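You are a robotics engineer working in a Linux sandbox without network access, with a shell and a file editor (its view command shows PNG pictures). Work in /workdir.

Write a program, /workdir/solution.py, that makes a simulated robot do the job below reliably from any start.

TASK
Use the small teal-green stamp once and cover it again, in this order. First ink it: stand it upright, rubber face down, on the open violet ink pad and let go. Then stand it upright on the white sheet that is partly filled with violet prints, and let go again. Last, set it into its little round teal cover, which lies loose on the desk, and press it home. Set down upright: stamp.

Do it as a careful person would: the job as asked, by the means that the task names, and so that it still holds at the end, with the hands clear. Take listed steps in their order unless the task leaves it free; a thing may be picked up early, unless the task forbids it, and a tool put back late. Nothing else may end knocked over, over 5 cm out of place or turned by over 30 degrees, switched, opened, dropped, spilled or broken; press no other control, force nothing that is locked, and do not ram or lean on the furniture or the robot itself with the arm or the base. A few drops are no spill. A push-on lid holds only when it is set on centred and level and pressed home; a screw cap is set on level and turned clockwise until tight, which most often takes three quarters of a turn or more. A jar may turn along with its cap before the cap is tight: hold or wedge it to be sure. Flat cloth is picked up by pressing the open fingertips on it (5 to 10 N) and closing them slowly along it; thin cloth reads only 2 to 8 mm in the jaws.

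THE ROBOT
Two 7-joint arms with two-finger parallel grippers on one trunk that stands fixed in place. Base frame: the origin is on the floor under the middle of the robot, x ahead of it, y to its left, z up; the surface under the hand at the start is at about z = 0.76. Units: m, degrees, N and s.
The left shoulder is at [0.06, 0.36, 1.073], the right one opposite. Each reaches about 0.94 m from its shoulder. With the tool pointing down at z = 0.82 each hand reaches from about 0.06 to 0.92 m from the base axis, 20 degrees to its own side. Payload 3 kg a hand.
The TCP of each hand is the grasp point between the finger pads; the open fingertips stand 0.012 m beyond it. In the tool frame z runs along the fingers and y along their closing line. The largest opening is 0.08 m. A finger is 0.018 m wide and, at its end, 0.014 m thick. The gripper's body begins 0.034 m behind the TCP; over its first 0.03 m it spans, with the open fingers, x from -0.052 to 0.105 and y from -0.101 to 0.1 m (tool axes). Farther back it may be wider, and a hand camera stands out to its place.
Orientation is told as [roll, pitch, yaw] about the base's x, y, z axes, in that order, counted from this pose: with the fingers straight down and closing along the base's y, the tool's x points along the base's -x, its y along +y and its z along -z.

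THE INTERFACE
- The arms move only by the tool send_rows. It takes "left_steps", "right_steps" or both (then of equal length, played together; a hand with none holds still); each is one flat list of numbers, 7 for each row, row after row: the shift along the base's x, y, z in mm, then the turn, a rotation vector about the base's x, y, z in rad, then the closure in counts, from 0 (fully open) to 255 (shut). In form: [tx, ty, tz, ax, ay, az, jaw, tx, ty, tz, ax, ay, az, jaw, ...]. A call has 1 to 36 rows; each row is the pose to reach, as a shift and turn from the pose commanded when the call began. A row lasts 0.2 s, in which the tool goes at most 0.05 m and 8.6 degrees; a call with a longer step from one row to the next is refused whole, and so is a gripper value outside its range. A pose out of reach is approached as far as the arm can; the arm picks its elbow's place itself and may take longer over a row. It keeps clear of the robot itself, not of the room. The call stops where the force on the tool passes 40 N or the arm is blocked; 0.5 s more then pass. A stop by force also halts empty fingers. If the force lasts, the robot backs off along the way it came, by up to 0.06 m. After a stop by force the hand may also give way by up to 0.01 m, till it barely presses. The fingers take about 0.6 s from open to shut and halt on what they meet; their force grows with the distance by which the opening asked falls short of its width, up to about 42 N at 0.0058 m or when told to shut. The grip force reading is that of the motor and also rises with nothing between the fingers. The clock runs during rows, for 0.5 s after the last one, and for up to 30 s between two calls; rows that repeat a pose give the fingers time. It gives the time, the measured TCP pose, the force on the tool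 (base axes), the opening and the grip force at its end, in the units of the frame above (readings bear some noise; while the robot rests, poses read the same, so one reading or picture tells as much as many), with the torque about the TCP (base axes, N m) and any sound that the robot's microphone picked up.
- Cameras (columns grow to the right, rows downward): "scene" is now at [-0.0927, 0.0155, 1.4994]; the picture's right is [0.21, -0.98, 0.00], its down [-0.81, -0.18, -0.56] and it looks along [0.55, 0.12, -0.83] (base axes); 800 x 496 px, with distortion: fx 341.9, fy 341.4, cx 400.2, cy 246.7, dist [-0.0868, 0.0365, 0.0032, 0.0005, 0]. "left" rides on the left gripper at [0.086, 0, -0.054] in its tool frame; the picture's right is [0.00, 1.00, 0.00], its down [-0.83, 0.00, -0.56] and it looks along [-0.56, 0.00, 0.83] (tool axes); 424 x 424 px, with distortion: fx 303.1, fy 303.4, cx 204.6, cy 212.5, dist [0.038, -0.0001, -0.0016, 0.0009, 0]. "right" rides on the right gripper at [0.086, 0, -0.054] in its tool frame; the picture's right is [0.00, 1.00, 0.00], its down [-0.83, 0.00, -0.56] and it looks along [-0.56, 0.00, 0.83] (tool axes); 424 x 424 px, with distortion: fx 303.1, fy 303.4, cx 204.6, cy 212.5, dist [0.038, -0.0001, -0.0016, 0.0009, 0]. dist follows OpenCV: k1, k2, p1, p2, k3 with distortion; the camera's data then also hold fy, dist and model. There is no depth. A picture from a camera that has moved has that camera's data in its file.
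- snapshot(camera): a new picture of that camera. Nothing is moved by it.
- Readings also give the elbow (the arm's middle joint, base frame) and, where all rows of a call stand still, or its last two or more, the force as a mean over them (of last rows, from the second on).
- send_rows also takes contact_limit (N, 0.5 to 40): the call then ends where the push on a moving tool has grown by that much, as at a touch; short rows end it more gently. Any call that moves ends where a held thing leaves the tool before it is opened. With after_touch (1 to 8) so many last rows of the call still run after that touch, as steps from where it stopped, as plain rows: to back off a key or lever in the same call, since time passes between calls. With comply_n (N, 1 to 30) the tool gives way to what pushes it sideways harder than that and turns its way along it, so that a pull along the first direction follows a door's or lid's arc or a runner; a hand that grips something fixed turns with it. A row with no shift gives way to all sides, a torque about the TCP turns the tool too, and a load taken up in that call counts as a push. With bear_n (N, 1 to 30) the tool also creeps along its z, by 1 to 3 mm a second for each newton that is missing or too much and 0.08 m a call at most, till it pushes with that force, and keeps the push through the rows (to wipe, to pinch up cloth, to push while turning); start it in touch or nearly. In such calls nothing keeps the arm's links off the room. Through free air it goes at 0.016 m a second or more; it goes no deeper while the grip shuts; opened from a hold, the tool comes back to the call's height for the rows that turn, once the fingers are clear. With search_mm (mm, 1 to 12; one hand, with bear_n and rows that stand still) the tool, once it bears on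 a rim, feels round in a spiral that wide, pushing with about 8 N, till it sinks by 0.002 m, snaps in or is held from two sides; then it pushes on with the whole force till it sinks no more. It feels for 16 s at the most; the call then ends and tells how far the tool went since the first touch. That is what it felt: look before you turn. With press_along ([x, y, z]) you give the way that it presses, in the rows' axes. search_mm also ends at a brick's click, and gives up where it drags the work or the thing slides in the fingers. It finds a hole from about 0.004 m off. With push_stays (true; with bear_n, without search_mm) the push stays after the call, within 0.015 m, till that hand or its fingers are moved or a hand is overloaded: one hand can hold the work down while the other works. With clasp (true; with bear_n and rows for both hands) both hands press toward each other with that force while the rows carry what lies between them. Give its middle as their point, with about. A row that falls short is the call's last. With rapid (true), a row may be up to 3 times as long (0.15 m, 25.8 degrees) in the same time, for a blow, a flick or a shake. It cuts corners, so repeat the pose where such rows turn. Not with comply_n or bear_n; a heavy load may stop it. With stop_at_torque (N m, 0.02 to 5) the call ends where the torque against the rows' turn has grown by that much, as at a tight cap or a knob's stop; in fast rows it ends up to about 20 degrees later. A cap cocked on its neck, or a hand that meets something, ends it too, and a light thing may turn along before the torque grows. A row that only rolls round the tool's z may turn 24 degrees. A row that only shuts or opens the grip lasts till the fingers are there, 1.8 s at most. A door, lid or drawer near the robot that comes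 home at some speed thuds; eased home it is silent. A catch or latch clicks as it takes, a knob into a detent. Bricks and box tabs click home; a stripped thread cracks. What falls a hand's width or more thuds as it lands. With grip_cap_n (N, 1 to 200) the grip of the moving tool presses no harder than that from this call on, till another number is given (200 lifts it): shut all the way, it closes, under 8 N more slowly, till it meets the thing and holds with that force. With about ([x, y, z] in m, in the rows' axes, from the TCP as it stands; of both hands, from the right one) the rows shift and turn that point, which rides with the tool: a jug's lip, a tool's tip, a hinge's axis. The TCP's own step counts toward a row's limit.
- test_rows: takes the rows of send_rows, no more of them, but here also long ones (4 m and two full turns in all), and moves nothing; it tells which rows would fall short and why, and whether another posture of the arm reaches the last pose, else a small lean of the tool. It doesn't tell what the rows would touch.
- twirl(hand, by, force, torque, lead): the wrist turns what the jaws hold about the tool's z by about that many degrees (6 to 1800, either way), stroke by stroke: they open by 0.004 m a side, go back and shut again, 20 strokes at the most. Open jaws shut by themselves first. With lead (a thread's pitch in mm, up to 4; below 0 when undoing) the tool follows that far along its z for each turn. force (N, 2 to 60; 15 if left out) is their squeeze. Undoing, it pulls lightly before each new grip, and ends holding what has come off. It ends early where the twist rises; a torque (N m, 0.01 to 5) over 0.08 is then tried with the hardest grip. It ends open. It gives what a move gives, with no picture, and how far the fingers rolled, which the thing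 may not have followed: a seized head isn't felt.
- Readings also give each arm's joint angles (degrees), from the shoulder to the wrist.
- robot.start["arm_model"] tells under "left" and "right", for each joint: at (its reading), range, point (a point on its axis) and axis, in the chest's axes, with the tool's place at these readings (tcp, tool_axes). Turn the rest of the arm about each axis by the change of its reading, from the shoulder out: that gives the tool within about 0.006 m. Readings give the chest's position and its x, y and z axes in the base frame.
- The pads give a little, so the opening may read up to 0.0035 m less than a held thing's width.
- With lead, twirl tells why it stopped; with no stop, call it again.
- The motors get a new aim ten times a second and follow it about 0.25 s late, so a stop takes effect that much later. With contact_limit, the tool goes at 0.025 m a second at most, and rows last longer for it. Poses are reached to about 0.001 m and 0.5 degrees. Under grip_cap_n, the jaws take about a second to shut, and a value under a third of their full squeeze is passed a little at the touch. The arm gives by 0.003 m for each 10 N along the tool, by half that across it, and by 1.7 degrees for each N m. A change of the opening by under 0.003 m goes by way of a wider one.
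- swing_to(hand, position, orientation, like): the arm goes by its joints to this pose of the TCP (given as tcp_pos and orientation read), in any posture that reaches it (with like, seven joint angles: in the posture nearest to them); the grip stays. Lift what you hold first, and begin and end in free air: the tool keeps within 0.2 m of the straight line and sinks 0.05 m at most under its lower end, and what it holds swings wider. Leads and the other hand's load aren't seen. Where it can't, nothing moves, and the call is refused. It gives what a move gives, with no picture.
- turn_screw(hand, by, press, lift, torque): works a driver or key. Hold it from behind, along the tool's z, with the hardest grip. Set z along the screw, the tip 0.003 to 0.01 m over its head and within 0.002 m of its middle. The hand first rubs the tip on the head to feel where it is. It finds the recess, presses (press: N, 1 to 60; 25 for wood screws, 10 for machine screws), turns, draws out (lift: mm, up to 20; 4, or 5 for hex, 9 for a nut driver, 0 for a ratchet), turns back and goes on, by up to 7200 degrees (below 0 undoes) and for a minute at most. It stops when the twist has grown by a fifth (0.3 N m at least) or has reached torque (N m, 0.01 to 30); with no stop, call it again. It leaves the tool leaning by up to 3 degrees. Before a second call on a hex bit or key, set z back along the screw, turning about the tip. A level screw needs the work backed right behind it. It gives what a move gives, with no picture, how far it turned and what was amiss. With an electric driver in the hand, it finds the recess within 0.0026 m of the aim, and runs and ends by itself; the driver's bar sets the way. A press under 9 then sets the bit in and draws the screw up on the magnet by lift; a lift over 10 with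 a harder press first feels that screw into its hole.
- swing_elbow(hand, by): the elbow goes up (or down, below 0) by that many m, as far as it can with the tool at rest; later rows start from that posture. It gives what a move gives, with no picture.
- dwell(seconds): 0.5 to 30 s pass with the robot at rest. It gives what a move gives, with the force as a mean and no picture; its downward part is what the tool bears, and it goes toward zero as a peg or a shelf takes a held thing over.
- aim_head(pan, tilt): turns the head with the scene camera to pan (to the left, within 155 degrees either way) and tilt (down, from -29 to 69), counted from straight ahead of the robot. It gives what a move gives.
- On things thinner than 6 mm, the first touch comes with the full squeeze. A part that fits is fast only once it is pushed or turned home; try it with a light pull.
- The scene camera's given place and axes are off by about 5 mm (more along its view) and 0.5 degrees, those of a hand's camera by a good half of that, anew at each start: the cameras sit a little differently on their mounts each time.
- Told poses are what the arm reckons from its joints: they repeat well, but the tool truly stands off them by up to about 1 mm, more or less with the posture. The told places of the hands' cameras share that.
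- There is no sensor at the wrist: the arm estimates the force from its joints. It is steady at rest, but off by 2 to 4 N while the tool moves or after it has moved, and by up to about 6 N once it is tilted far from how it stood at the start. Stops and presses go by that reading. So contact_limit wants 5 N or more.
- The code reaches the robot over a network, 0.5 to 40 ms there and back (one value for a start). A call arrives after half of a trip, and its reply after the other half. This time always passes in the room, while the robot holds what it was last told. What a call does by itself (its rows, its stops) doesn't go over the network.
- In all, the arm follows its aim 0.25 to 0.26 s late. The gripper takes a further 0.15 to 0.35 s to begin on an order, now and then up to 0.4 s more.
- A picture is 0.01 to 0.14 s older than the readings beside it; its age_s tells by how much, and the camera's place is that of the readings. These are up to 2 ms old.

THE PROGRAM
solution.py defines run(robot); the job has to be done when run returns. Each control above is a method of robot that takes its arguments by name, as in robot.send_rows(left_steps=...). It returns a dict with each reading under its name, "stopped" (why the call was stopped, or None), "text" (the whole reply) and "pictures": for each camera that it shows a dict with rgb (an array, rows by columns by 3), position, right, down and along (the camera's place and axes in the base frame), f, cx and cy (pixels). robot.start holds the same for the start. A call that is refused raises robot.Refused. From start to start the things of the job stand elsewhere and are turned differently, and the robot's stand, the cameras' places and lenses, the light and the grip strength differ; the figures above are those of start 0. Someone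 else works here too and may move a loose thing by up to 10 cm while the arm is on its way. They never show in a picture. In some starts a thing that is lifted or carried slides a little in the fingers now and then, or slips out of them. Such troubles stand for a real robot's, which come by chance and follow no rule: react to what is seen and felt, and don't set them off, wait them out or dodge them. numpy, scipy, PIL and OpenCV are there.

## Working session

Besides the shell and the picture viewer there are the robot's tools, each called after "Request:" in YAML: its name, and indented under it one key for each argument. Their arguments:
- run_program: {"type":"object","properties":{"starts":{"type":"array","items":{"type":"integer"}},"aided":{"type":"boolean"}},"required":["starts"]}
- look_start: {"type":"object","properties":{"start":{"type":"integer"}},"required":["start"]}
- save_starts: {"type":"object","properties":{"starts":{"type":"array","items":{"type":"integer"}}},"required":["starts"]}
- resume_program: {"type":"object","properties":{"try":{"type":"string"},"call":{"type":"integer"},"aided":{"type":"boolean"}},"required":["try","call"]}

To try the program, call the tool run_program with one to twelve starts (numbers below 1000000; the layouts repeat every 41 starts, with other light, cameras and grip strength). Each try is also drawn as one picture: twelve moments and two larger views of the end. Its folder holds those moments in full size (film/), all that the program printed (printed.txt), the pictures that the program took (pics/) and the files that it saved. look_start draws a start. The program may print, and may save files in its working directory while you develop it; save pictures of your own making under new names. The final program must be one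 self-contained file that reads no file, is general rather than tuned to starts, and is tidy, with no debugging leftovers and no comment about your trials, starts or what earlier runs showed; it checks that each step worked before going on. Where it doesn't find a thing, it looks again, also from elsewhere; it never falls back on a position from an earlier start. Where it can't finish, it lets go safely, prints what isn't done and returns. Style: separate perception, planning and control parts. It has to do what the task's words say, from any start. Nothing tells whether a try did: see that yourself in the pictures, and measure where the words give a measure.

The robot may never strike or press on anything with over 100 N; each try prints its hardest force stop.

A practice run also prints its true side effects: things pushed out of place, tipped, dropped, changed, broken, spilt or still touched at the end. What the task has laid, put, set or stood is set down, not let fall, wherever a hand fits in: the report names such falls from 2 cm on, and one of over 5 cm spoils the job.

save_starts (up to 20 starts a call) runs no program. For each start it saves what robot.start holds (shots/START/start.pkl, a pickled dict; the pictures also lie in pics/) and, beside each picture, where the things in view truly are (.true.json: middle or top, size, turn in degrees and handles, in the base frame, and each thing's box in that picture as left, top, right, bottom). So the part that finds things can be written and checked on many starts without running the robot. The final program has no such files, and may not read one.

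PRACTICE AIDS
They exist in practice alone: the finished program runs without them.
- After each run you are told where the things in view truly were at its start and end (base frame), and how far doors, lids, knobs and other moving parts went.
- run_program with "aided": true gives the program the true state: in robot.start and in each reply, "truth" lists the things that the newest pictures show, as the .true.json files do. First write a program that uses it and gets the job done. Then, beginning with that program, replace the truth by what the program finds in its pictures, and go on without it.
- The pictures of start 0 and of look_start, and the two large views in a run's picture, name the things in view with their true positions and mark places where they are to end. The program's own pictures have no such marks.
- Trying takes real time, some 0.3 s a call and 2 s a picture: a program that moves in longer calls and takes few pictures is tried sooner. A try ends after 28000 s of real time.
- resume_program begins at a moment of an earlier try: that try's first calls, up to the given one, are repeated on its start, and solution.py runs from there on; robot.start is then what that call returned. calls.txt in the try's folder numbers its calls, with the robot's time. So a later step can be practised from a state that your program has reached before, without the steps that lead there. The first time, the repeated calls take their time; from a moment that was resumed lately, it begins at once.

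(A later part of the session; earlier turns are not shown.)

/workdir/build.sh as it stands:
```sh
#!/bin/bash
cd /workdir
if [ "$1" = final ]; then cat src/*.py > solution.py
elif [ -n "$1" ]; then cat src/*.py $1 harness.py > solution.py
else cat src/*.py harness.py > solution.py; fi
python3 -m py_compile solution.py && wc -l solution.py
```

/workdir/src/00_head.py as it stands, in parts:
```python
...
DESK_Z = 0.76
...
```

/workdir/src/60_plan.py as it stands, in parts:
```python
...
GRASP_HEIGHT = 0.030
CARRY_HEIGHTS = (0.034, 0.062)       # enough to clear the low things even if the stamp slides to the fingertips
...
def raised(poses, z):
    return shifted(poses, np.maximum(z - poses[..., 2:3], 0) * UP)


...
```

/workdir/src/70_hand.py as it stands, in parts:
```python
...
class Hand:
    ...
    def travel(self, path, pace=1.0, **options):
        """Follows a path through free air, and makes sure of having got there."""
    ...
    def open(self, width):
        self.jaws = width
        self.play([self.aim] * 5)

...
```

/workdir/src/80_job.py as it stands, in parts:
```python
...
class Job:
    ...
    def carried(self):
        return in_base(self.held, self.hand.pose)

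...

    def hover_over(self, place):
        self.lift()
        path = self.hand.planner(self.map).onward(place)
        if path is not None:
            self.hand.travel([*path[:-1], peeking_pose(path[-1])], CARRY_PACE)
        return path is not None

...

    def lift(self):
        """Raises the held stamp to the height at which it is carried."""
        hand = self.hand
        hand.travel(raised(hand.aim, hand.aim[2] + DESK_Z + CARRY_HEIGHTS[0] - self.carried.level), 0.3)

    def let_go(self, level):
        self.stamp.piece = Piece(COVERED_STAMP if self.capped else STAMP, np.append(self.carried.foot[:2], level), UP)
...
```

```bash
cd /workdir && python3 - <<'EOF'
def sub(p,a,b,n=1):
    s=open(p).read(); assert s.count(a)>=1,(p,a); open(p,'w').write(s.replace(a,b))
sub('src/80_job.py','''    def hover_over(self, place):
        self.lift()
''','''    def hover_over(self, place):
''')
sub('src/80_job.py','''    def lift(self):
        """Raises the held stamp to the height at which it is carried."""
        hand = self.hand
        hand.travel(raised(hand.aim, hand.aim[2] + DESK_Z + CARRY_HEIGHTS[0] - self.carried.level), 0.3)

''','')
sub('src/80_job.py','''            self.lift()
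''','''            hand.travel(raised(hand.aim, DESK_Z + CARRY_HEIGHTS[0] + GRASP_HEIGHT), 0.3)
''')
EOF
./build.sh; export OMP_NUM_THREADS=1; (python3 t4.py $(seq 0 2 40) > o1.txt 2>&1 &); python3 t4.py $(seq 1 2 39) > o2.txt 2>&1; sleep 8; cat o1.txt o2.txt | sort -n | awk -F'|' '{split($1,a," "); print a[1],"|",$2,"|",$3,"|",$4}' | sed 's/ [0-9.]*s//g' | grep -E "NONE|p[^0]|c[3-9][0-9]|c[0-9]{3}"
```

```text
1906 solution.py
1 |  p0 y-60>-60 z0.82 m40 40 c14  |  p-18 y-60>-60 z0.82 m40 40 c27  |  p-18 y-60>-45 z0.82 m40 40 c27 
4 |  p0 y-60>-60 z0.82 m40 40 c15  |  p-18 y-60>-60 z0.82 m40 40 c30  |  p32 y-180>-195 z0.82 m39 40 c61 
5 |  p0 y-15>-15 z0.82 m40 40 c13  |  p0 y-15>15 z0.82 m40 40 c8  |  p-25 y15>30 z0.82 m40 30 c52 
9 |  p0 y-15>-15 z0.82 m40 40 c13  |  p-18 y-15>-15 z0.82 m40 40 c27  |  p-25 y-15>-30 z0.82 m40 30 c46 
10 |  p0 y45>45 z0.82 m39 38 c15  |  p0 y45>15 z0.82 m40 39 c9  |  p-18 y15>0 z0.82 m40 32 c36 
11 |  p-18 y90>45 z0.82 m15 15 c114  |  p-18 y45>15 z0.82 m40 40 c25  |  p-18 y15>15 z0.82 m40 40 c30 
13 |  p0 y-45>-45 z0.82 m40 40 c19  |  p0 y-45>-45 z0.82 m40 40 c6  |  p-18 y-45>-15 z0.82 m40 40 c32 
14 |  p0 y-60>-60 z0.82 m40 40 c16  |  p0 y-60>-60 z0.82 m40 40 c9  |  p-18 y-60>-30 z0.82 m40 40 c33 
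16 |  p0 y0>0 z0.82 m40 40 c18  |  p0 y0>0 z0.82 m40 40 c12  |  p-25 y0>-30 z0.82 m40 40 c49 
18 |  p0 y90>90 z0.82 m40 40 c24  |  p0 y90>45 z0.82 m40 40 c11  |  p-18 y45>15 z0.82 m40 40 c30 
19 |  p0 y-45>-45 z0.82 m40 40 c14  |  p0 y-45>-45 z0.82 m40 40 c11  |  p-18 y-45>-45 z0.82 m40 40 c32 
23 |  p0 y-60>-60 z0.82 m40 40 c16  |  p0 y-60>-60 z0.82 m40 40 c6  |  p-18 y-60>-45 z0.82 m40 40 c30 
24 |  p0 y-60>-60 z0.82 m40 40 c14  |  p-18 y-60>-45 z0.82 m40 36 c31  |  p-18 y-45>-45 z0.82 m40 40 c28 
26 |  p0 y-15>-15 z0.82 m40 40 c13  |  p0 y-15>-15 z0.82 m40 40 c7  |  NONE 
27 |  p-18 y75>30 z0.82 m35 35 c42  |  p0 y30>30 z0.82 m40 40 c11  |  p0 y30>30 z0.82 m40 40 c10 
28 |  p0 y-45>-45 z0.82 m40 40 c15  |  p-18 y-45>-45 z0.82 m40 40 c27  |  p44 y-150>-165 z0.82 m40 31 c87 
31 |  p0 y-45>-45 z0.82 m40 40 c12  |  p-18 y-45>-45 z0.82 m40 40 c28  |  p-18 y-45>-45 z0.82 m40 40 c32 
32 |  p0 y60>60 z0.82 m36 36 c21  |  p-18 y60>15 z0.82 m40 40 c30  |  p-18 y15>15 z0.82 m40 40 c28 
33 |  p-18 y15>15 z0.82 m40 40 c33  |  p-18 y15>15 z0.82 m40 40 c27  |  p-18 y15>-30 z0.82 m40 40 c27 
34 |  p0 y-45>-45 z0.82 m40 40 c12  |  p0 y-45>-45 z0.82 m40 40 c11  |  p32 y-135>-195 z0.82 m40 33 c60 
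35 |  p0 y90>75 z0.82 m35 35 c25  |  p-18 y60>15 z0.82 m40 40 c29  |  p-18 y15>15 z0.82 m40 40 c30 
36 |  p0 y45>45 z0.82 m37 37 c20  |  p-18 y45>15 z0.82 m40 40 c27  |  p-18 y15>15 z0.82 m40 40 c28 
```

Request:
run_program:
  starts: [22,24,32,33,35,36,37,38,39,40,4,3]
  aided: true

```text
start 22: the program ran to its end; ended at 187 s after 102 calls; force stops 0; side effects: none; picture: runs/028_start22/film.png
truly, at the start (base frame, m): teal smile stamp middle [0.58, 0.115, 0.78], turned 78.0 degrees; violet ink pad middle [0.489, 0.245, 0.766], turned 47.0 degrees; half stamped sheet middle [0.623, -0.141, 0.76], its own corners [[0.463, -0.055, 0.76], [0.489, -0.264, 0.76], [0.784, -0.227, 0.76], [0.758, -0.019, 0.761]], 100% lying open; cover of the teal stamp middle [0.704, 0.045, 0.763], turned 150.0 degrees; lid of the violet ink pad middle [0.7, 0.25, 0.766], turned -90.0 degrees; pink wink stamp middle [0.638, -0.015, 0.782], turned -50.0 degrees; cream heart stamp middle [0.671, -0.009, 0.782], turned -100.0 degrees; cover of the pink stamp middle [0.638, -0.015, 0.763], turned -50.0 degrees; cover of the cream stamp middle [0.671, -0.009, 0.763], turned -100.0 degrees
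truly, at the end (base frame, m): teal smile stamp middle [0.705, 0.045, 0.782], turned 98.0 degrees; violet ink pad middle [0.49, 0.245, 0.766], turned 47.0 degrees; half stamped sheet middle [0.624, -0.14, 0.76], its own corners [[0.467, -0.048, 0.76], [0.485, -0.257, 0.76], [0.781, -0.232, 0.76], [0.763, -0.023, 0.761]], 100% lying open; cover of the teal stamp middle [0.705, 0.045, 0.763], turned 151.0 degrees; lid of the red ink pad middle [0.54, -0.68, 0.77], turned -86.0 degrees; red ink pad middle [0.54, -0.678, 0.766], turned -86.0 degrees; lid of the violet ink pad middle [0.7, 0.25, 0.766], turned -90.0 degrees
62 On the way to the teal cover: the left arm was stopped in row 20 (left hand): the held thing left the tool; the commanded pose is now the measured one.
102 calls, pictures 31, cpu 13

start 24: the program ran to its end; ended at 482 s after 384 calls; force stops 0; side effects: teal stamp tipped; teal stamp on the floor; picture: runs/028_start24/film.png
truly, at the start (base frame, m): teal smile stamp middle [0.752, 0.138, 0.78], turned -133.0 degrees; violet ink pad middle [0.577, 0.149, 0.766], turned -32.0 degrees; half stamped sheet middle [0.673, -0.191, 0.76], its own corners [[0.513, -0.105, 0.76], [0.539, -0.314, 0.76], [0.834, -0.277, 0.76], [0.808, -0.069, 0.761]], 100% lying open; cover of the teal stamp middle [0.773, 0.069, 0.763], turned 170.0 degrees; pink wink stamp middle [0.688, -0.065, 0.782], turned -50.0 degrees; cream heart stamp middle [0.721, -0.059, 0.782], turned -100.0 degrees; cover of the pink stamp middle [0.688, -0.065, 0.763], turned -50.0 degrees; cover of the cream stamp middle [0.721, -0.059, 0.763], turned -100.0 degrees; lid of the violet ink pad middle [0.75, 0.2, 0.766], turned -90.0 degrees
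truly, at the end (base frame, m): teal smile stamp middle [0.853, 0.044, 0.011], turned -35.0 degrees; violet ink pad middle [0.577, 0.149, 0.766], turned -32.0 degrees; half stamped sheet middle [0.673, -0.191, 0.76], its own corners [[0.513, -0.105, 0.76], [0.539, -0.314, 0.76], [0.834, -0.277, 0.76], [0.808, -0.069, 0.761]], 100% lying open; cover of the teal stamp middle [0.773, 0.069, 0.763], turned 170.0 degrees; lid of the red ink pad middle [0.59, -0.73, 0.77], turned -86.0 degrees; red ink pad middle [0.59, -0.728, 0.766], turned -86.0 degrees
46 On the way to the printed sheet: the left arm was stopped in row 11 (left hand): the held thing left the tool; the commanded pose is now the measured one.
85 On the way to the printed sheet: the teal stamp is nowhere to be seen.
122 On the way to the printed sheet: the teal stamp is nowhere to be seen.
159 On the way to the printed sheet: the teal stamp is nowhere to be seen.
196 On the way to the printed sheet: the teal stamp is nowhere to be seen.
233 On the way to the printed sheet: the teal stamp is nowhere to be seen.
270 On the way to the printed sheet: the teal stamp is nowhere to be seen.
307 On the way to the printed sheet: the teal stamp is nowhere to be seen.
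344 On the way to the printed sheet: the teal stamp is nowhere to be seen.
382 On the way to the printed sheet: the teal stamp is nowhere to be seen.
382 Gave up: 10 attempts failed. Not done: stamp the sheet, cover the stamp.
384 calls, pictures 178, cpu 21

start 32: the program ran to its end; ended at 156 s after 79 calls; force stops 0; side effects: none; picture: runs/028_start32/film.png
truly, at the start (base frame, m): teal smile stamp middle [0.653, 0.326, 0.78], turned 19.0 degrees; violet ink pad middle [0.765, 0.124, 0.766], turned 58.0 degrees; half stamped sheet middle [0.723, -0.141, 0.76], its own corners [[0.563, -0.055, 0.76], [0.589, -0.264, 0.76], [0.884, -0.227, 0.76], [0.858, -0.019, 0.761]], 100% lying open; cover of the teal stamp middle [0.668, 0.16, 0.763], turned 26.0 degrees; pink wink stamp middle [0.738, -0.015, 0.782], turned -50.0 degrees; cover of the pink stamp middle [0.738, -0.015, 0.763], turned -50.0 degrees; cream heart stamp middle [0.771, -0.009, 0.782], turned -100.0 degrees; cover of the cream stamp middle [0.771, -0.009, 0.763], turned -100.0 degrees; lid of the violet ink pad middle [0.8, 0.25, 0.766], turned -90.0 degrees
truly, at the end (base frame, m): teal smile stamp middle [0.668, 0.16, 0.782], turned 109.0 degrees; violet ink pad middle [0.765, 0.123, 0.766], turned 58.0 degrees; half stamped sheet middle [0.723, -0.142, 0.76], its own corners [[0.563, -0.056, 0.76], [0.589, -0.265, 0.76], [0.884, -0.227, 0.76], [0.857, -0.019, 0.761]], 100% lying open; cover of the teal stamp middle [0.668, 0.16, 0.763], turned 26.0 degrees; lid of the red ink pad middle [0.64, -0.68, 0.77], turned -86.0 degrees; red ink pad middle [0.64, -0.678, 0.766], turned -86.0 degrees
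79 calls, pictures 24, cpu 16

start 33: the program ran to its end; ended at 228 s after 125 calls; force stops 0; side effects: none; picture: runs/028_start33/film.png
truly, at the start (base frame, m): teal smile stamp middle [0.863, 0.103, 0.78], turned 154.0 degrees; violet ink pad middle [0.719, 0.062, 0.766], turned 43.0 degrees; half stamped sheet middle [0.673, -0.191, 0.76], its own corners [[0.513, -0.105, 0.76], [0.539, -0.314, 0.76], [0.834, -0.277, 0.76], [0.808, -0.069, 0.761]], 100% lying open; cover of the teal stamp middle [0.792, -0.05, 0.763], turned -155.0 degrees; pink wink stamp middle [0.688, -0.065, 0.782], turned -50.0 degrees; lid of the violet ink pad middle [0.75, 0.2, 0.766], turned -90.0 degrees; cover of the pink stamp middle [0.688, -0.065, 0.763], turned -50.0 degrees; cream heart stamp middle [0.721, -0.059, 0.782], turned -100.0 degrees; cover of the cream stamp middle [0.721, -0.059, 0.763], turned -100.0 degrees
truly, at the end (base frame, m): teal smile stamp middle [0.792, -0.05, 0.782], turned 13.0 degrees; violet ink pad middle [0.72, 0.062, 0.766], turned 43.0 degrees; half stamped sheet middle [0.681, -0.175, 0.76], its own corners [[0.54, -0.059, 0.76], [0.525, -0.269, 0.76], [0.821, -0.29, 0.76], [0.836, -0.08, 0.761]], 100% lying open; cover of the teal stamp middle [0.792, -0.05, 0.763], turned -155.0 degrees; lid of the red ink pad middle [0.59, -0.73, 0.77], turned -86.0 degrees; red ink pad middle [0.59, -0.728, 0.766], turned -86.0 degrees
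45 On the way to the printed sheet: the left arm was stopped in row 12 (left hand): the held thing left the tool; the commanded pose is now the measured one.
82 On the way to the printed sheet: the left arm was stopped in row 12 (left hand): the held thing left the tool; the commanded pose is now the measured one.
125 calls, pictures 38, cpu 15

start 35: the program ran to its end; ended at 171 s after 98 calls; force stops 0; side effects: none; picture: runs/028_start35/film.png
truly, at the start (base frame, m): teal smile stamp middle [0.654, 0.349, 0.78], turned 39.0 degrees; violet ink pad middle [0.615, 0.107, 0.766], turned -31.0 degrees; half stamped sheet middle [0.723, -0.141, 0.76], its own corners [[0.563, -0.055, 0.76], [0.589, -0.264, 0.76], [0.884, -0.227, 0.76], [0.858, -0.019, 0.761]], 100% lying open; cover of the teal stamp middle [0.711, 0.244, 0.763], turned -135.0 degrees; lid of the violet ink pad middle [0.8, 0.25, 0.766], turned -90.0 degrees; pink wink stamp middle [0.738, -0.015, 0.782], turned -50.0 degrees
truly, at the end (base frame, m): teal smile stamp middle [0.711, 0.244, 0.782], turned 31.0 degrees; violet ink pad middle [0.615, 0.107, 0.766], turned -31.0 degrees; half stamped sheet middle [0.723, -0.141, 0.76], its own corners [[0.563, -0.055, 0.76], [0.589, -0.264, 0.76], [0.884, -0.227, 0.76], [0.858, -0.019, 0.761]], 100% lying open; cover of the teal stamp middle [0.711, 0.244, 0.763], turned -135.0 degrees; lid of the red ink pad middle [0.64, -0.68, 0.77], turned -86.0 degrees; red ink pad middle [0.64, -0.678, 0.766], turned -86.0 degrees
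23 On the way to the violet ink pad: the stamp is not where it was.
55 On the way to the printed sheet: the left arm was stopped in row 4 (left hand): the held thing left the tool; the commanded pose is now the measured one.
98 calls, pictures 31, cpu 13

start 36: the program ran to its end; ended at 219 s after 118 calls; force stops 0; side effects: none; picture: runs/028_start36/film.png
truly, at the start (base frame, m): teal smile stamp middle [0.603, 0.311, 0.78], turned -51.0 degrees; violet ink pad middle [0.657, 0.055, 0.766], turned -168.0 degrees; half stamped sheet middle [0.723, -0.141, 0.76], its own corners [[0.563, -0.055, 0.76], [0.589, -0.264, 0.76], [0.884, -0.227, 0.76], [0.858, -0.019, 0.761]], 100% lying open; cover of the teal stamp middle [0.73, 0.181, 0.763], turned -12.0 degrees; pink wink stamp middle [0.738, -0.015, 0.782], turned -50.0 degrees; cover of the pink stamp middle [0.738, -0.015, 0.763], turned -50.0 degrees; cream heart stamp middle [0.771, -0.009, 0.782], turned -100.0 degrees; cover of the cream stamp middle [0.771, -0.009, 0.763], turned -100.0 degrees; lid of the violet ink pad middle [0.8, 0.25, 0.766], turned -90.0 degrees
truly, at the end (base frame, m): teal smile stamp middle [0.73, 0.182, 0.782], turned 161.0 degrees; violet ink pad middle [0.658, 0.055, 0.766], turned -168.0 degrees; half stamped sheet middle [0.716, -0.126, 0.76], its own corners [[0.573, -0.015, 0.76], [0.563, -0.225, 0.76], [0.86, -0.238, 0.76], [0.869, -0.028, 0.761]], 100% lying open; cover of the teal stamp middle [0.73, 0.182, 0.763], turned -22.0 degrees; lid of the red ink pad middle [0.64, -0.68, 0.77], turned -86.0 degrees; red ink pad middle [0.64, -0.678, 0.766], turned -86.0 degrees
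29 On the way to the violet ink pad: the left arm was stopped in row 20 (left hand): the held thing left the tool; the commanded pose is now the measured one.
47 On the way to the violet ink pad: the stamp does not stand yet.
118 calls, pictures 35, cpu 15

start 37: the program ran to its end; ended at 146 s after 84 calls; force stops 0; side effects: none; picture: runs/028_start37/film.png
truly, at the start (base frame, m): teal smile stamp middle [0.545, 0.292, 0.78], turned 157.0 degrees; violet ink pad middle [0.788, 0.078, 0.766], turned -73.0 degrees; half stamped sheet middle [0.673, -0.141, 0.76], its own corners [[0.513, -0.055, 0.76], [0.539, -0.264, 0.76], [0.834, -0.227, 0.76], [0.808, -0.019, 0.761]], 100% lying open; cover of the teal stamp middle [0.599, 0.205, 0.763], turned -51.0 degrees; lid of the violet ink pad middle [0.75, 0.25, 0.766], turned -90.0 degrees; pink wink stamp middle [0.688, -0.015, 0.782], turned -50.0 degrees; cover of the pink stamp middle [0.688, -0.015, 0.763], turned -50.0 degrees; cream heart stamp middle [0.721, -0.009, 0.782], turned -100.0 degrees; cover of the cream stamp middle [0.721, -0.009, 0.763], turned -100.0 degrees
truly, at the end (base frame, m): teal smile stamp middle [0.599, 0.204, 0.782], turned 166.0 degrees; violet ink pad middle [0.789, 0.078, 0.766], turned -73.0 degrees; half stamped sheet middle [0.68, -0.144, 0.76], its own corners [[0.524, -0.049, 0.76], [0.539, -0.258, 0.76], [0.835, -0.238, 0.76], [0.821, -0.029, 0.761]], 100% lying open; cover of the teal stamp middle [0.599, 0.204, 0.763], turned -51.0 degrees; lid of the red ink pad middle [0.59, -0.68, 0.77], turned -86.0 degrees; red ink pad middle [0.59, -0.678, 0.766], turned -86.0 degrees
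23 On the way to the violet ink pad: the stamp is not where it was.
84 calls, pictures 28, cpu 12

start 38: the program ran to its end; ended at 212 s after 118 calls; force stops 0; side effects: none; picture: runs/028_start38/film.png
truly, at the start (base frame, m): teal smile stamp middle [0.588, 0.221, 0.78], turned 78.0 degrees; violet ink pad middle [0.567, 0.091, 0.766], turned 152.0 degrees; half stamped sheet middle [0.673, -0.091, 0.76], its own corners [[0.513, -0.005, 0.76], [0.539, -0.214, 0.76], [0.834, -0.177, 0.76], [0.808, 0.031, 0.761]], 100% lying open; cover of the teal stamp middle [0.713, 0.136, 0.763], turned -97.0 degrees; pink wink stamp middle [0.688, 0.035, 0.782], turned -50.0 degrees; lid of the violet ink pad middle [0.75, 0.3, 0.766], turned -90.0 degrees; cream heart stamp middle [0.721, 0.041, 0.782], turned -100.0 degrees; lid of the red ink pad middle [0.59, -0.63, 0.77], turned -86.0 degrees; red ink pad middle [0.59, -0.628, 0.766], turned -86.0 degrees
truly, at the end (base frame, m): teal smile stamp middle [0.713, 0.136, 0.782], turned 76.0 degrees; violet ink pad middle [0.568, 0.1, 0.766], turned 154.0 degrees; half stamped sheet middle [0.669, -0.069, 0.76], its own corners [[0.529, 0.047, 0.76], [0.514, -0.163, 0.76], [0.81, -0.184, 0.76], [0.825, 0.025, 0.761]], 100% lying open; cover of the teal stamp middle [0.713, 0.136, 0.763], turned -97.0 degrees; lid of the red ink pad middle [0.59, -0.63, 0.77], turned -86.0 degrees; red ink pad middle [0.59, -0.628, 0.766], turned -86.0 degrees; lid of the green ink pad middle [0.585, -0.75, 0.77], turned -93.0 degrees
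45 On the way to the printed sheet: the left arm was stopped in row 18 (left hand): the held thing left the tool; the commanded pose is now the measured one.
60 On the way to the printed sheet: the left arm was stopped in row 9 (left hand): the held thing left the tool; the commanded pose is now the measured one.
75 On the way to the printed sheet: the left arm was stopped in row 15 (left hand): the held thing left the tool; the commanded pose is now the measured one.
118 calls, pictures 36, cpu 14

start 39: the program ran to its end; ended at 161 s after 89 calls; force stops 0; side effects: none; picture: runs/028_start39/film.png
truly, at the start (base frame, m): teal smile stamp middle [0.578, 0.215, 0.78], turned -72.0 degrees; violet ink pad middle [0.64, 0.124, 0.766], turned 68.0 degrees; half stamped sheet middle [0.673, -0.141, 0.76], its own corners [[0.513, -0.055, 0.76], [0.539, -0.264, 0.76], [0.834, -0.227, 0.76], [0.808, -0.019, 0.761]], 100% lying open; cover of the teal stamp middle [0.754, 0.182, 0.763], turned 124.0 degrees; pink wink stamp middle [0.688, -0.015, 0.782], turned -50.0 degrees; cover of the pink stamp middle [0.688, -0.015, 0.763], turned -50.0 degrees; cream heart stamp middle [0.721, -0.009, 0.782], turned -100.0 degrees; cover of the cream stamp middle [0.721, -0.009, 0.763], turned -100.0 degrees; lid of the violet ink pad middle [0.75, 0.25, 0.766], turned -90.0 degrees
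truly, at the end (base frame, m): teal smile stamp middle [0.753, 0.182, 0.782], turned -85.0 degrees; violet ink pad middle [0.641, 0.123, 0.766], turned 68.0 degrees; half stamped sheet middle [0.674, -0.141, 0.76], its own corners [[0.513, -0.055, 0.76], [0.539, -0.264, 0.76], [0.834, -0.227, 0.76], [0.808, -0.018, 0.761]], 100% lying open; cover of the teal stamp middle [0.753, 0.182, 0.763], turned 124.0 degrees; lid of the red ink pad middle [0.59, -0.68, 0.77], turned -86.0 degrees; red ink pad middle [0.59, -0.678, 0.766], turned -86.0 degrees
45 On the way to the printed sheet: the left arm was stopped in row 18 (left hand): the held thing left the tool; the commanded pose is now the measured one.
89 calls, pictures 28, cpu 12

start 40: the program ran to its end; ended at 138 s after 80 calls; force stops 0; side effects: none; picture: runs/028_start40/film.png
truly, at the start (base frame, m): teal smile stamp middle [0.513, 0.136, 0.78], turned 44.0 degrees; violet ink pad middle [0.548, 0.033, 0.766], turned -64.0 degrees; half stamped sheet middle [0.623, -0.141, 0.76], its own corners [[0.463, -0.055, 0.76], [0.489, -0.264, 0.76], [0.784, -0.227, 0.76], [0.758, -0.019, 0.761]], 100% lying open; cover of the teal stamp middle [0.659, 0.164, 0.763], turned -136.0 degrees; lid of the violet ink pad middle [0.7, 0.25, 0.766], turned -90.0 degrees; pink wink stamp middle [0.638, -0.015, 0.782], turned -50.0 degrees; cream heart stamp middle [0.671, -0.009, 0.782], turned -100.0 degrees; cover of the pink stamp middle [0.638, -0.015, 0.763], turned -50.0 degrees; cover of the cream stamp middle [0.671, -0.009, 0.763], turned -100.0 degrees
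truly, at the end (base frame, m): teal smile stamp middle [0.659, 0.164, 0.782], turned 24.0 degrees; violet ink pad middle [0.548, 0.033, 0.766], turned -64.0 degrees; half stamped sheet middle [0.623, -0.142, 0.76], its own corners [[0.465, -0.053, 0.76], [0.487, -0.262, 0.76], [0.782, -0.231, 0.76], [0.76, -0.022, 0.761]], 100% lying open; cover of the teal stamp middle [0.659, 0.164, 0.763], turned -136.0 degrees; lid of the red ink pad middle [0.54, -0.68, 0.77], turned -86.0 degrees; red ink pad middle [0.54, -0.678, 0.766], turned -86.0 degrees; lid of the violet ink pad middle [0.7, 0.25, 0.766], turned -90.0 degrees
23 On the way to the violet ink pad: the stamp is not where it was.
80 calls, pictures 27, cpu 12

start 4: the program ran to its end; ended at 139 s after 77 calls; force stops 0; side effects: none; picture: runs/028_start4/film.png
truly, at the start (base frame, m): teal smile stamp middle [0.681, 0.254, 0.78], turned -93.0 degrees; violet ink pad middle [0.797, 0.135, 0.766], turned -143.0 degrees; half stamped sheet middle [0.723, -0.141, 0.76], its own corners [[0.563, -0.055, 0.76], [0.589, -0.264, 0.76], [0.884, -0.227, 0.76], [0.858, -0.019, 0.761]], 100% lying open; cover of the teal stamp middle [0.902, 0.107, 0.763], turned 124.0 degrees; pink wink stamp middle [0.738, -0.015, 0.782], turned -50.0 degrees; cream heart stamp middle [0.771, -0.009, 0.782], turned -100.0 degrees; cover of the pink stamp middle [0.738, -0.015, 0.763], turned -50.0 degrees; cover of the cream stamp middle [0.771, -0.009, 0.763], turned -100.0 degrees; lid of the violet ink pad middle [0.8, 0.25, 0.766], turned -90.0 degrees
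truly, at the end (base frame, m): teal smile stamp middle [0.902, 0.108, 0.782], turned -137.0 degrees; violet ink pad middle [0.798, 0.134, 0.766], turned -143.0 degrees; half stamped sheet middle [0.723, -0.141, 0.76], its own corners [[0.563, -0.055, 0.76], [0.589, -0.264, 0.76], [0.884, -0.227, 0.76], [0.858, -0.019, 0.761]], 100% lying open; cover of the teal stamp middle [0.902, 0.108, 0.763], turned 125.0 degrees; lid of the red ink pad middle [0.64, -0.68, 0.77], turned -86.0 degrees; red ink pad middle [0.64, -0.678, 0.766], turned -86.0 degrees
77 calls, pictures 24, cpu 12

start 3: the program ran to its end; ended at 213 s after 102 calls; force stops 0; side effects: teal stamp tipped; picture: runs/028_start3/film.png
truly, at the start (base frame, m): teal smile stamp middle [0.217, 0.698, 0.78], turned 28.0 degrees; violet ink pad middle [0.551, 0.643, 0.766], turned -59.0 degrees; half stamped sheet middle [0.576, 0.377, 0.76], its own corners [[0.402, 0.324, 0.76], [0.567, 0.195, 0.76], [0.75, 0.429, 0.76], [0.584, 0.558, 0.761]], 100% lying open; cover of the teal stamp middle [0.695, 0.637, 0.763], turned -75.0 degrees; lid of the violet ink pad middle [0.353, 0.707, 0.766], turned -45.0 degrees
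truly, at the end (base frame, m): teal smile stamp middle [0.534, 0.522, 0.771], turned -137.0 degrees; violet ink pad middle [0.552, 0.643, 0.766], turned -59.0 degrees; half stamped sheet middle [0.576, 0.377, 0.76], its own corners [[0.402, 0.324, 0.76], [0.567, 0.195, 0.76], [0.75, 0.429, 0.76], [0.584, 0.558, 0.761]], 100% lying open; cover of the teal stamp middle [0.695, 0.637, 0.763], turned -75.0 degrees; pink wink stamp middle [0.497, 0.476, 0.782], turned -5.0 degrees; cover of the pink stamp middle [0.497, 0.476, 0.763], turned -5.0 degrees; cream heart stamp middle [0.514, 0.501, 0.782], turned -59.0 degrees
46 On the way to the printed sheet: the left arm was stopped in row 11 (left hand): the held thing left the tool; the commanded pose is now the measured one.
59 On the way to the printed sheet: the fingers missed the stamp.
65 On the way to the printed sheet: neither arm has a way to move the stamp.
70 On the way to the printed sheet: neither arm has a way to move the stamp.
75 On the way to the printed sheet: neither arm has a way to move the stamp.
80 On the way to the printed sheet: neither arm has a way to move the stamp.
85 On the way to the printed sheet: neither arm has a way to move the stamp.
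90 On the way to the printed sheet: neither arm has a way to move the stamp.
95 On the way to the printed sheet: neither arm has a way to move the stamp.
100 On the way to the printed sheet: neither arm has a way to move the stamp.
100 Gave up: 10 attempts failed. Not done: stamp the sheet, cover the stamp.
102 calls, pictures 35, cpu 50
```

```bash
cd /workdir && ls && wc -l src/* && cat build.sh
```

```text
__pycache__
base.py
build.sh
crop.py
dev.py
e1.py
e2.py
e3.py
e4.py
e5.py
gaps.py
geo.py
harness.py
held.pkl
kin.py
mk_held.py
mont.py
moves.py
o1.txt
o2.txt
pics
runs
sheet.py
shots
show.py
slides.py
slides2.py
solution.py
src
src_bak1
src_bak2
start0
summ.py
t1.py
t10.py
t11.py
t12.py
t13.py
t14.py
t15.py
t16.py
t17.py
t18.py
t19.py
t2.py
t20.py
t21.py
t22.py
t23.py
t24.py
t25.py
t26.py
t27.py
t28.py
t29.py
t3.py
t4.py
t5.py
t6.py
t7.py
t8.py
t9.py
tab.py
track.py
v
   61 src/00_head.py
  152 src/10_view.py
  107 src/20_desk.py
   43 src/25_calib.py
  256 src/30_teal.py
   74 src/35_fallen.py
   90 src/40_flat.py
   88 src/45_things.py
  138 src/50_arm.py
  334 src/60_plan.py
  154 src/70_hand.py
  352 src/80_job.py
 1849 total
#!/bin/bash
cd /workdir
if [ "$1" = final ]; then cat src/*.py > solution.py
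elif [ -n "$1" ]; then cat src/*.py $1 harness.py > solution.py
else cat src/*.py harness.py > solution.py; fi
python3 -m py_compile solution.py && wc -l solution.py
```

```bash
cd /workdir && cat src/00_head.py src/10_view.py src/20_desk.py src/25_calib.py
```

```text
"""Ink the teal stamp, print it on the sheet and press it into its cover.

The file has four parts: perception (pictures to places), planning (places to
arm paths), control (paths to robot calls) and the job that strings them together.
Lengths are in metres and angles in degrees, in the robot's base frame.
"""
from dataclasses import dataclass, replace

import cv2
import numpy as np
from scipy import ndimage
from scipy.optimize import least_squares
from scipy.spatial.transform import Rotation

# ----------------------------------------------------------------------------
# What is known beforehand: the desk's height and the shapes of the things
# ----------------------------------------------------------------------------
DESK_Z = 0.76
UP = np.array([0.0, 0.0, 1.0])

# Bodies of revolution, as (height over the foot, radius).
STAMP_PROFILE = np.array([
    (0.0, 8.6), (2.0, 9.9), (4.0, 12.1), (6.0, 12.7), (8.0, 12.75), (10.0, 12.1), (13.0, 11.0),
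    (16.0, 10.2), (20.0, 9.3), (26.0, 8.4), (33.0, 7.5), (38.6, 7.0), (39.3, 6.6)]) / 1000
COVER_PROFILE = np.array([(0.0, 12.5), (2.9, 12.8), (5.7, 12.85)]) / 1000
INKED_HEIGHT = 0.012       # up to here the inked stamp has the pad's colour
LYING_TILT = 101.0         # of the stamp's axis, when it lies on its side
SELF_RIGHTING = 26.0       # from this tilt it still drops back on its face
COVER_FLOOR = 0.002        # the stamp's foot is this high when it is pressed home
COVER_SEAT = 0.003         # and this high when it stands loose in the cover
COVER_RIM = 0.006
COVERED_PROFILE = np.vstack([COVER_PROFILE, STAMP_PROFILE[STAMP_PROFILE[:, 0] > 0.003] + (COVER_FLOOR, 0)])
PAD_SIZE = (0.095, 0.064)
PAD_HEIGHT = 0.012
SHEET_SIZE = (0.297, 0.210)
SURVEY_WIDTH = 1.0


class Trouble(Exception):
    """A step cannot go on in the way that it was begun."""


def unit(v):
    return v / np.linalg.norm(v, axis=-1, keepdims=True)


def heading(degrees):
    """Level unit vectors that point the given way."""
    a = np.radians(degrees)
    return np.stack([np.cos(a), np.sin(a), np.zeros_like(a)], -1)


def bearing(v):
    return np.degrees(np.arctan2(v[..., 1], v[..., 0]))


def apart(a, b):
    """The distance between points as seen from above."""
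    return np.linalg.norm(a[..., :2] - b[..., :2], axis=-1)


# ----------------------------------------------------------------------------
# Perception: cameras
# ----------------------------------------------------------------------------
@dataclass(frozen=True)
class Patch:
    """A level grid of cells; rows run along x and columns along y."""
    x0: float
    y0: float
    rows: int
    cols: int
    cell: float

    @classmethod
    def around(cls, centre, half, cell):
        n = int(round(half / cell))
        return cls(centre[0] - n * cell, centre[1] - n * cell, 2 * n + 1, 2 * n + 1, cell)

    @classmethod
    def covering(cls, points, cell):
        low, high = points[:, :2].min(0), points[:, :2].max(0)
        return cls(*low, *(np.ceil((high - low) / cell).astype(int) + 1), cell)

    def place(self, row, col, z=DESK_Z):
        row, col = np.asarray(row, float), np.asarray(col, float)
        return np.stack([self.x0 + row * self.cell, self.y0 + col * self.cell, np.full(row.shape, z)], -1)

    def places(self, z=DESK_Z):
        return self.place(*np.indices((self.rows, self.cols)), z)

    def index(self, points):
        return (points[..., 0] - self.x0) / self.cell, (points[..., 1] - self.y0) / self.cell


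@dataclass(frozen=True)
class View:
    """A picture with its camera. The columns of axes are right, down and along."""
    rgb: np.ndarray
    position: np.ndarray
    axes: np.ndarray
    lens: np.ndarray
    dist: np.ndarray
    clear: np.ndarray           # False where the robot's own fingers are in the way

    @classmethod
    def of(cls, picture):
        rgb = np.asarray(picture["rgb"], np.float32)
        axes = np.column_stack([picture[k] for k in ("right", "down", "along")])
        lens = np.array([[picture["f"], 0, picture["cx"]],
                         [0, picture.get("fy", picture["f"]), picture["cy"]], [0, 0, 1]])
        return cls(rgb, np.array(picture["position"], float), Rotation.from_matrix(axes).as_matrix(), lens,
                   np.array(picture.get("dist", np.zeros(5)), float), np.ones(rgb.shape[:2], bool))

    def project(self, points):
        """Pixels (column, row) of points; far outside the picture for those out of sight."""
        local = (np.asarray(points) - self.position) @ self.axes
        depth = np.maximum(local[..., 2], 1e-6)
        x, y = local[..., 0] / depth, local[..., 1] / depth
        r2 = x * x + y * y
        lost = r2 > 2.5
        x, y, r2 = (np.where(lost, 0.0, a) for a in (x, y, r2))
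        k1, k2, p1, p2, k3 = self.dist
        radial = 1 + r2 * (k1 + r2 * (k2 + r2 * k3))
        u = self.lens[0, 0] * (x * radial + 2 * p1 * x * y + p2 * (r2 + 2 * x * x)) + self.lens[0, 2]
        v = self.lens[1, 1] * (y * radial + p1 * (r2 + 2 * y * y) + 2 * p2 * x * y) + self.lens[1, 2]
        return np.where(lost[..., None], -1e3, np.stack([u, v], -1))

    def scale(self, point):
        """Pixels to the metre at a point."""
        return self.lens[0, 0] / np.linalg.norm(point - self.position)

    def rays(self, pixels):
        """The rays through the pixels, each as long as takes it one metre down."""
        pixels = np.asarray(pixels, float)
        flat = cv2.undistortPoints(pixels.reshape(-1, 1, 2), self.lens, self.dist).reshape(-1, 2)
        rays = np.column_stack([flat, np.ones(len(flat))]) @ self.axes.T
        return (rays / np.maximum(-rays[:, 2:], 1e-3)).reshape(pixels.shape[:-1] + (3,))

    def cast(self, pixels, z):
        """Where the rays through the pixels meet the level plane at height z."""
        return self.position + self.rays(pixels) * (self.position[2] - z)

    def sample(self, image, pixels):
        """Values of an image at an array of pixels, and whether each pixel shows the room."""
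        u, v = (np.ascontiguousarray(pixels[..., k], np.float32) for k in (0, 1))
        values = cv2.remap(image, u, v, cv2.INTER_LINEAR, borderMode=cv2.BORDER_REPLICATE)
        return values, cv2.remap(self.clear.astype(np.float32), u, v, cv2.INTER_LINEAR) > 0.99

    def from_above(self, patch, z=DESK_Z):
        """The picture as a map of the level plane at height z, and which cells were seen."""
        return self.sample(self.rgb, self.project(patch.places(z)))

    def corrected(self, correction):
        """This view with its camera shifted and turned (a rotation vector) in the camera's own axes."""
        return replace(self, position=self.position + self.axes @ correction[:3],
                       axes=self.axes @ Rotation.from_rotvec(correction[3:]).as_matrix())

    def without(self, solids):
        """This view with the outlines of some convex solids (arrays of corners) blanked."""
        clear = self.clear.astype(np.uint8)
        for corners in solids:
            pixels = self.project(corners).reshape(-1, 2)
            pixels = pixels[pixels[:, 0] > -999]
            if len(pixels) > 2:
                cv2.fillConvexPoly(clear, cv2.convexHull(np.round(pixels).astype(np.int32)), 0)
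        return replace(self, clear=clear.astype(bool))


def smooth(image, sigma):
    return cv2.GaussianBlur(image, (0, 0), sigma)


def disc(radius):
    r = max(1, int(round(radius)))
    return cv2.getStructuringElement(cv2.MORPH_ELLIPSE, (2 * r + 1, 2 * r + 1))


def opened(mask, radius):
    return cv2.morphologyEx(mask.astype(np.uint8), cv2.MORPH_OPEN, disc(radius)).astype(bool)


def closed(mask, radius):
    return cv2.morphologyEx(mask.astype(np.uint8), cv2.MORPH_CLOSE, disc(radius)).astype(bool)


def grown(mask, radius):
    return cv2.dilate(mask.astype(np.uint8), disc(radius)).astype(bool)


def shares(rgb):
    """Red, green and blue as shares of their sum; very dark pixels come out grey."""
    total = rgb.sum(-1, keepdims=True)
    return np.moveaxis((rgb + 3) / (total + 9), -1, 0)


def tints(rgb):
    """Log ratios of green to red and of blue to green; very dark pixels come out grey."""
    red, green, blue = np.moveaxis(np.log(rgb + 5), -1, 0)
    return green - red, blue - green


def violet(rgb, least=0.42):
    return tints(smooth(rgb, 0.7))[1] > least


def detail(rgb, seen, fine, coarse):
    """Band-passed log brightness per colour, which changes little with exposure and glare."""
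    log = np.log(rgb + 12) * seen[..., None]
    weight = seen.astype(np.float32)
    near, far = (smooth(log, s) / np.maximum(smooth(weight, s), 1e-3)[..., None] for s in (fine, coarse))
    return ((near - far) * seen[..., None]).astype(np.float32)


# ----------------------------------------------------------------------------
# Perception: the desk, its walls and what stands tall on it
# ----------------------------------------------------------------------------
@dataclass(frozen=True)
class Desk:
    """The desk top in its own axes: ahead, toward the window, and left, toward the side wall."""
    turn: float
    near: float
    far: float
    wall: float

    def local(self, points):
        return points @ heading(self.turn), points @ heading(self.turn + 90.0)

    def place(self, ahead, left, z=DESK_Z):
        return ahead * heading(self.turn) + left * heading(self.turn + 90.0) + z * UP

    def room(self, points):
        """Distance from the side wall, which begins at the near edge, and from the window."""
        ahead, left = self.local(points)
        before, beside = self.near - ahead, self.wall - left
        corner = np.hypot(np.maximum(before, 0), np.maximum(beside, 0)) + np.minimum(np.maximum(before, beside), 0)
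        return np.minimum(corner, self.far - ahead)

    def holds(self, points, margin=0.0):
        ahead, left = self.local(points)
        return (ahead > self.near + margin) & (ahead < self.far - margin) & (left < self.wall - margin)

    def corners(self, width):
        return np.array([self.place(a, b) for a in (self.near, self.far) for b in (self.wall, self.wall - width)])


def wood_mask(rgb, seen):
    rgb = smooth(rgb, 0.8)
    red, green, blue = shares(rgb)
    brown = seen & (red - blue > 0.09) & (red - green > 0.015) & (green - blue > 0.03) & (rgb[..., 0] > 55)
    if brown.sum() < 200:
        return np.zeros_like(brown)
    return opened(brown & (rgb[..., 0] > 0.55 * np.median(rgb[..., 0][brown])), 1)


def find_desk(views, cell=0.004):
    """Fits the desk's three edges to the wood that the views show. Unseen wood only makes it smaller."""
    patch = Patch(-0.1, -0.8, int(1.4 / cell), int(2.0 / cell), cell)
    places = patch.places()
    wood, rim = np.zeros((2, patch.rows, patch.cols), bool)
    for view in views:
        rgb, seen = view.from_above(patch)
        mask = wood_mask(rgb, seen)
        wood |= mask
        rim |= mask & grown(~mask, 1) & ~grown(~seen, 2)
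    labels, _ = ndimage.label(opened(wood, 2))
    wood = (labels > 0) & (np.bincount(labels.ravel())[labels] * cell ** 2 > 0.003)
    if wood.sum() * cell ** 2 < 0.03 or not (rim & wood).any():
        return None

    def straightness(turn):
        bins = np.arange(-2, 2, cell)
        counts = [ndimage.gaussian_filter1d(np.histogram(edge @ heading(turn + a), bins)[0].astype(float), 1.0)
                  for a in (0.0, 90.0)]
        return sum((c ** 2).sum() for c in counts)

    edge, top = places[rim & wood], places[wood]
    turn = max(np.arange(0, 90, 0.25), key=straightness)
    turn = max(turn + np.array([-180.0, -90.0, 0.0, 90.0]), key=lambda t: np.percentile(top @ heading(t), 2))
    ahead, left = top @ heading(turn), top @ heading(turn + 90.0)

    def bound(values):
        """The highest value that a strip a few centimetres long still reaches."""
        return np.sort(values)[-min(len(values), int(0.06 / cell))]

    wall = bound(left)
    return Desk(float(turn), -bound(-ahead[left > wall - 0.25]), bound(ahead[left > wall - 0.8]), wall)


def raised_points(view, other):
    """Points of a view that match the other view far better well above the desk than on it."""
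    levels = np.arange(-0.02, 0.076, 0.005)
    rays = view.rays(np.stack(np.indices(view.clear.shape)[::-1], -1))
    own, their = (detail(v.rgb, v.clear, 0.9, 6.0) for v in (view, other))
    costs, seen = [], ~grown(~view.clear, 4)
    for level in levels:
        marks, shown = other.sample(their, other.project(view.position + rays * (view.position[2] - DESK_Z - level)))
        costs.append(smooth(((marks - own) ** 2).mean(-1), 2.0))
        seen &= ~grown(~shown, 4)
    costs = np.array(costs)
    flat, best = costs[levels < 0.016].min(0), costs.min(0)
    texture = smooth((own ** 2).mean(-1), 2.0)
    sure = opened(seen & (best < 0.4 * flat) & (best < 0.3 * texture) & (flat - best > 0.002) & (best < costs[-1]), 1)
    return view.position + rays[sure] * (view.position[2] - DESK_Z - levels[costs.argmin(0)[sure]])[:, None]


def tall_things(views, desk, patch):
    """A map of the heights of what stands tall on the desk, from a row of overlapping views."""
    heights, votes = np.zeros((2, patch.rows, patch.cols))
    for view, other in [*zip(views, views[1:]), *zip(views[1:], views)]:
        points = raised_points(view, other)
        points = points[desk.holds(points, 0.02)]
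        row, col = np.round(patch.index(points)).astype(int)
        inside = (row >= 0) & (row < patch.rows) & (col >= 0) & (col < patch.cols)
        found = np.zeros_like(heights)
        np.maximum.at(found, (row[inside], col[inside]), points[inside, 2] - DESK_Z)
        heights = np.maximum(heights, found)
        votes += grown(found > 0, 1)
    return np.where(votes >= 3, heights, 0.0)


# ----------------------------------------------------------------------------
# Perception: how a hand's camera really sits on its mount
# ----------------------------------------------------------------------------
def matching_pixels(first, second, patch):
    """Pairs of pixels at which two views show the same spots of the desk's plane."""
    maps, seen = zip(*(view.from_above(patch) for view in (first, second)))
    both = ~grown(~(seen[0] & seen[1]), 6)
    marks = [detail(m, s, 1.6, 8.0)[..., :2].mean(-1) for m, s in zip(maps, seen)]
    if both.mean() < 0.1:
        return np.zeros((2, 0, 2))
    one, two = (np.clip(128 + 40 * m / m[both].std(), 0, 255).astype(np.uint8) for m in marks)
    spots = cv2.goodFeaturesToTrack(one, 150, 0.08, 10, mask=(~grown(~both, 14)).astype(np.uint8), blockSize=9)
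    if spots is None:
        return np.zeros((2, 0, 2))
    there, found, _ = cv2.calcOpticalFlowPyrLK(one, two, spots, None, winSize=(31, 31), maxLevel=2)
    back, _, _ = cv2.calcOpticalFlowPyrLK(two, one, there, None, winSize=(31, 31), maxLevel=2)
    good = (found[:, 0] > 0) & (np.linalg.norm(back - spots, axis=-1)[:, 0] < 0.5)
    return np.array([view.project(patch.place(cells[good, 0, 1], cells[good, 0, 0]))
                     for view, cells in ((first, spots), (second, there))])


def calibrate(views, centre):
    """The camera's correction that makes views of the desk around centre agree, or None."""
    patch = Patch.around(centre, 0.11, 0.0007)
    pairs = [(a, b) for a in range(len(views)) for b in range(a)]
    doubt = np.repeat([0.004, 0.006], 3)
    correction = np.zeros(6)
    for tolerance in (0.001, 0.0003, 0.0002):
        fixed = [view.corrected(correction) for view in views]
        matches = [(a, b, matching_pixels(fixed[a], fixed[b], patch)) for a, b in pairs]
        matches = [match for match in matches if match[2].shape[1] >= 10]
        if len(matches) < len(views):
            return None

        def gaps(x):
            return np.vstack([views[a].corrected(x).cast(pixels[0], DESK_Z) - views[b].corrected(x).cast(pixels[1], DESK_Z)
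                              for a, b, pixels in matches])[:, :2]

        correction = least_squares(lambda x: np.append(gaps(x) / tolerance, x / doubt), correction,
                                   loss="soft_l1", x_scale=doubt).x
    return correction if np.median(np.linalg.norm(gaps(correction), axis=1)) < 0.0008 else None
```

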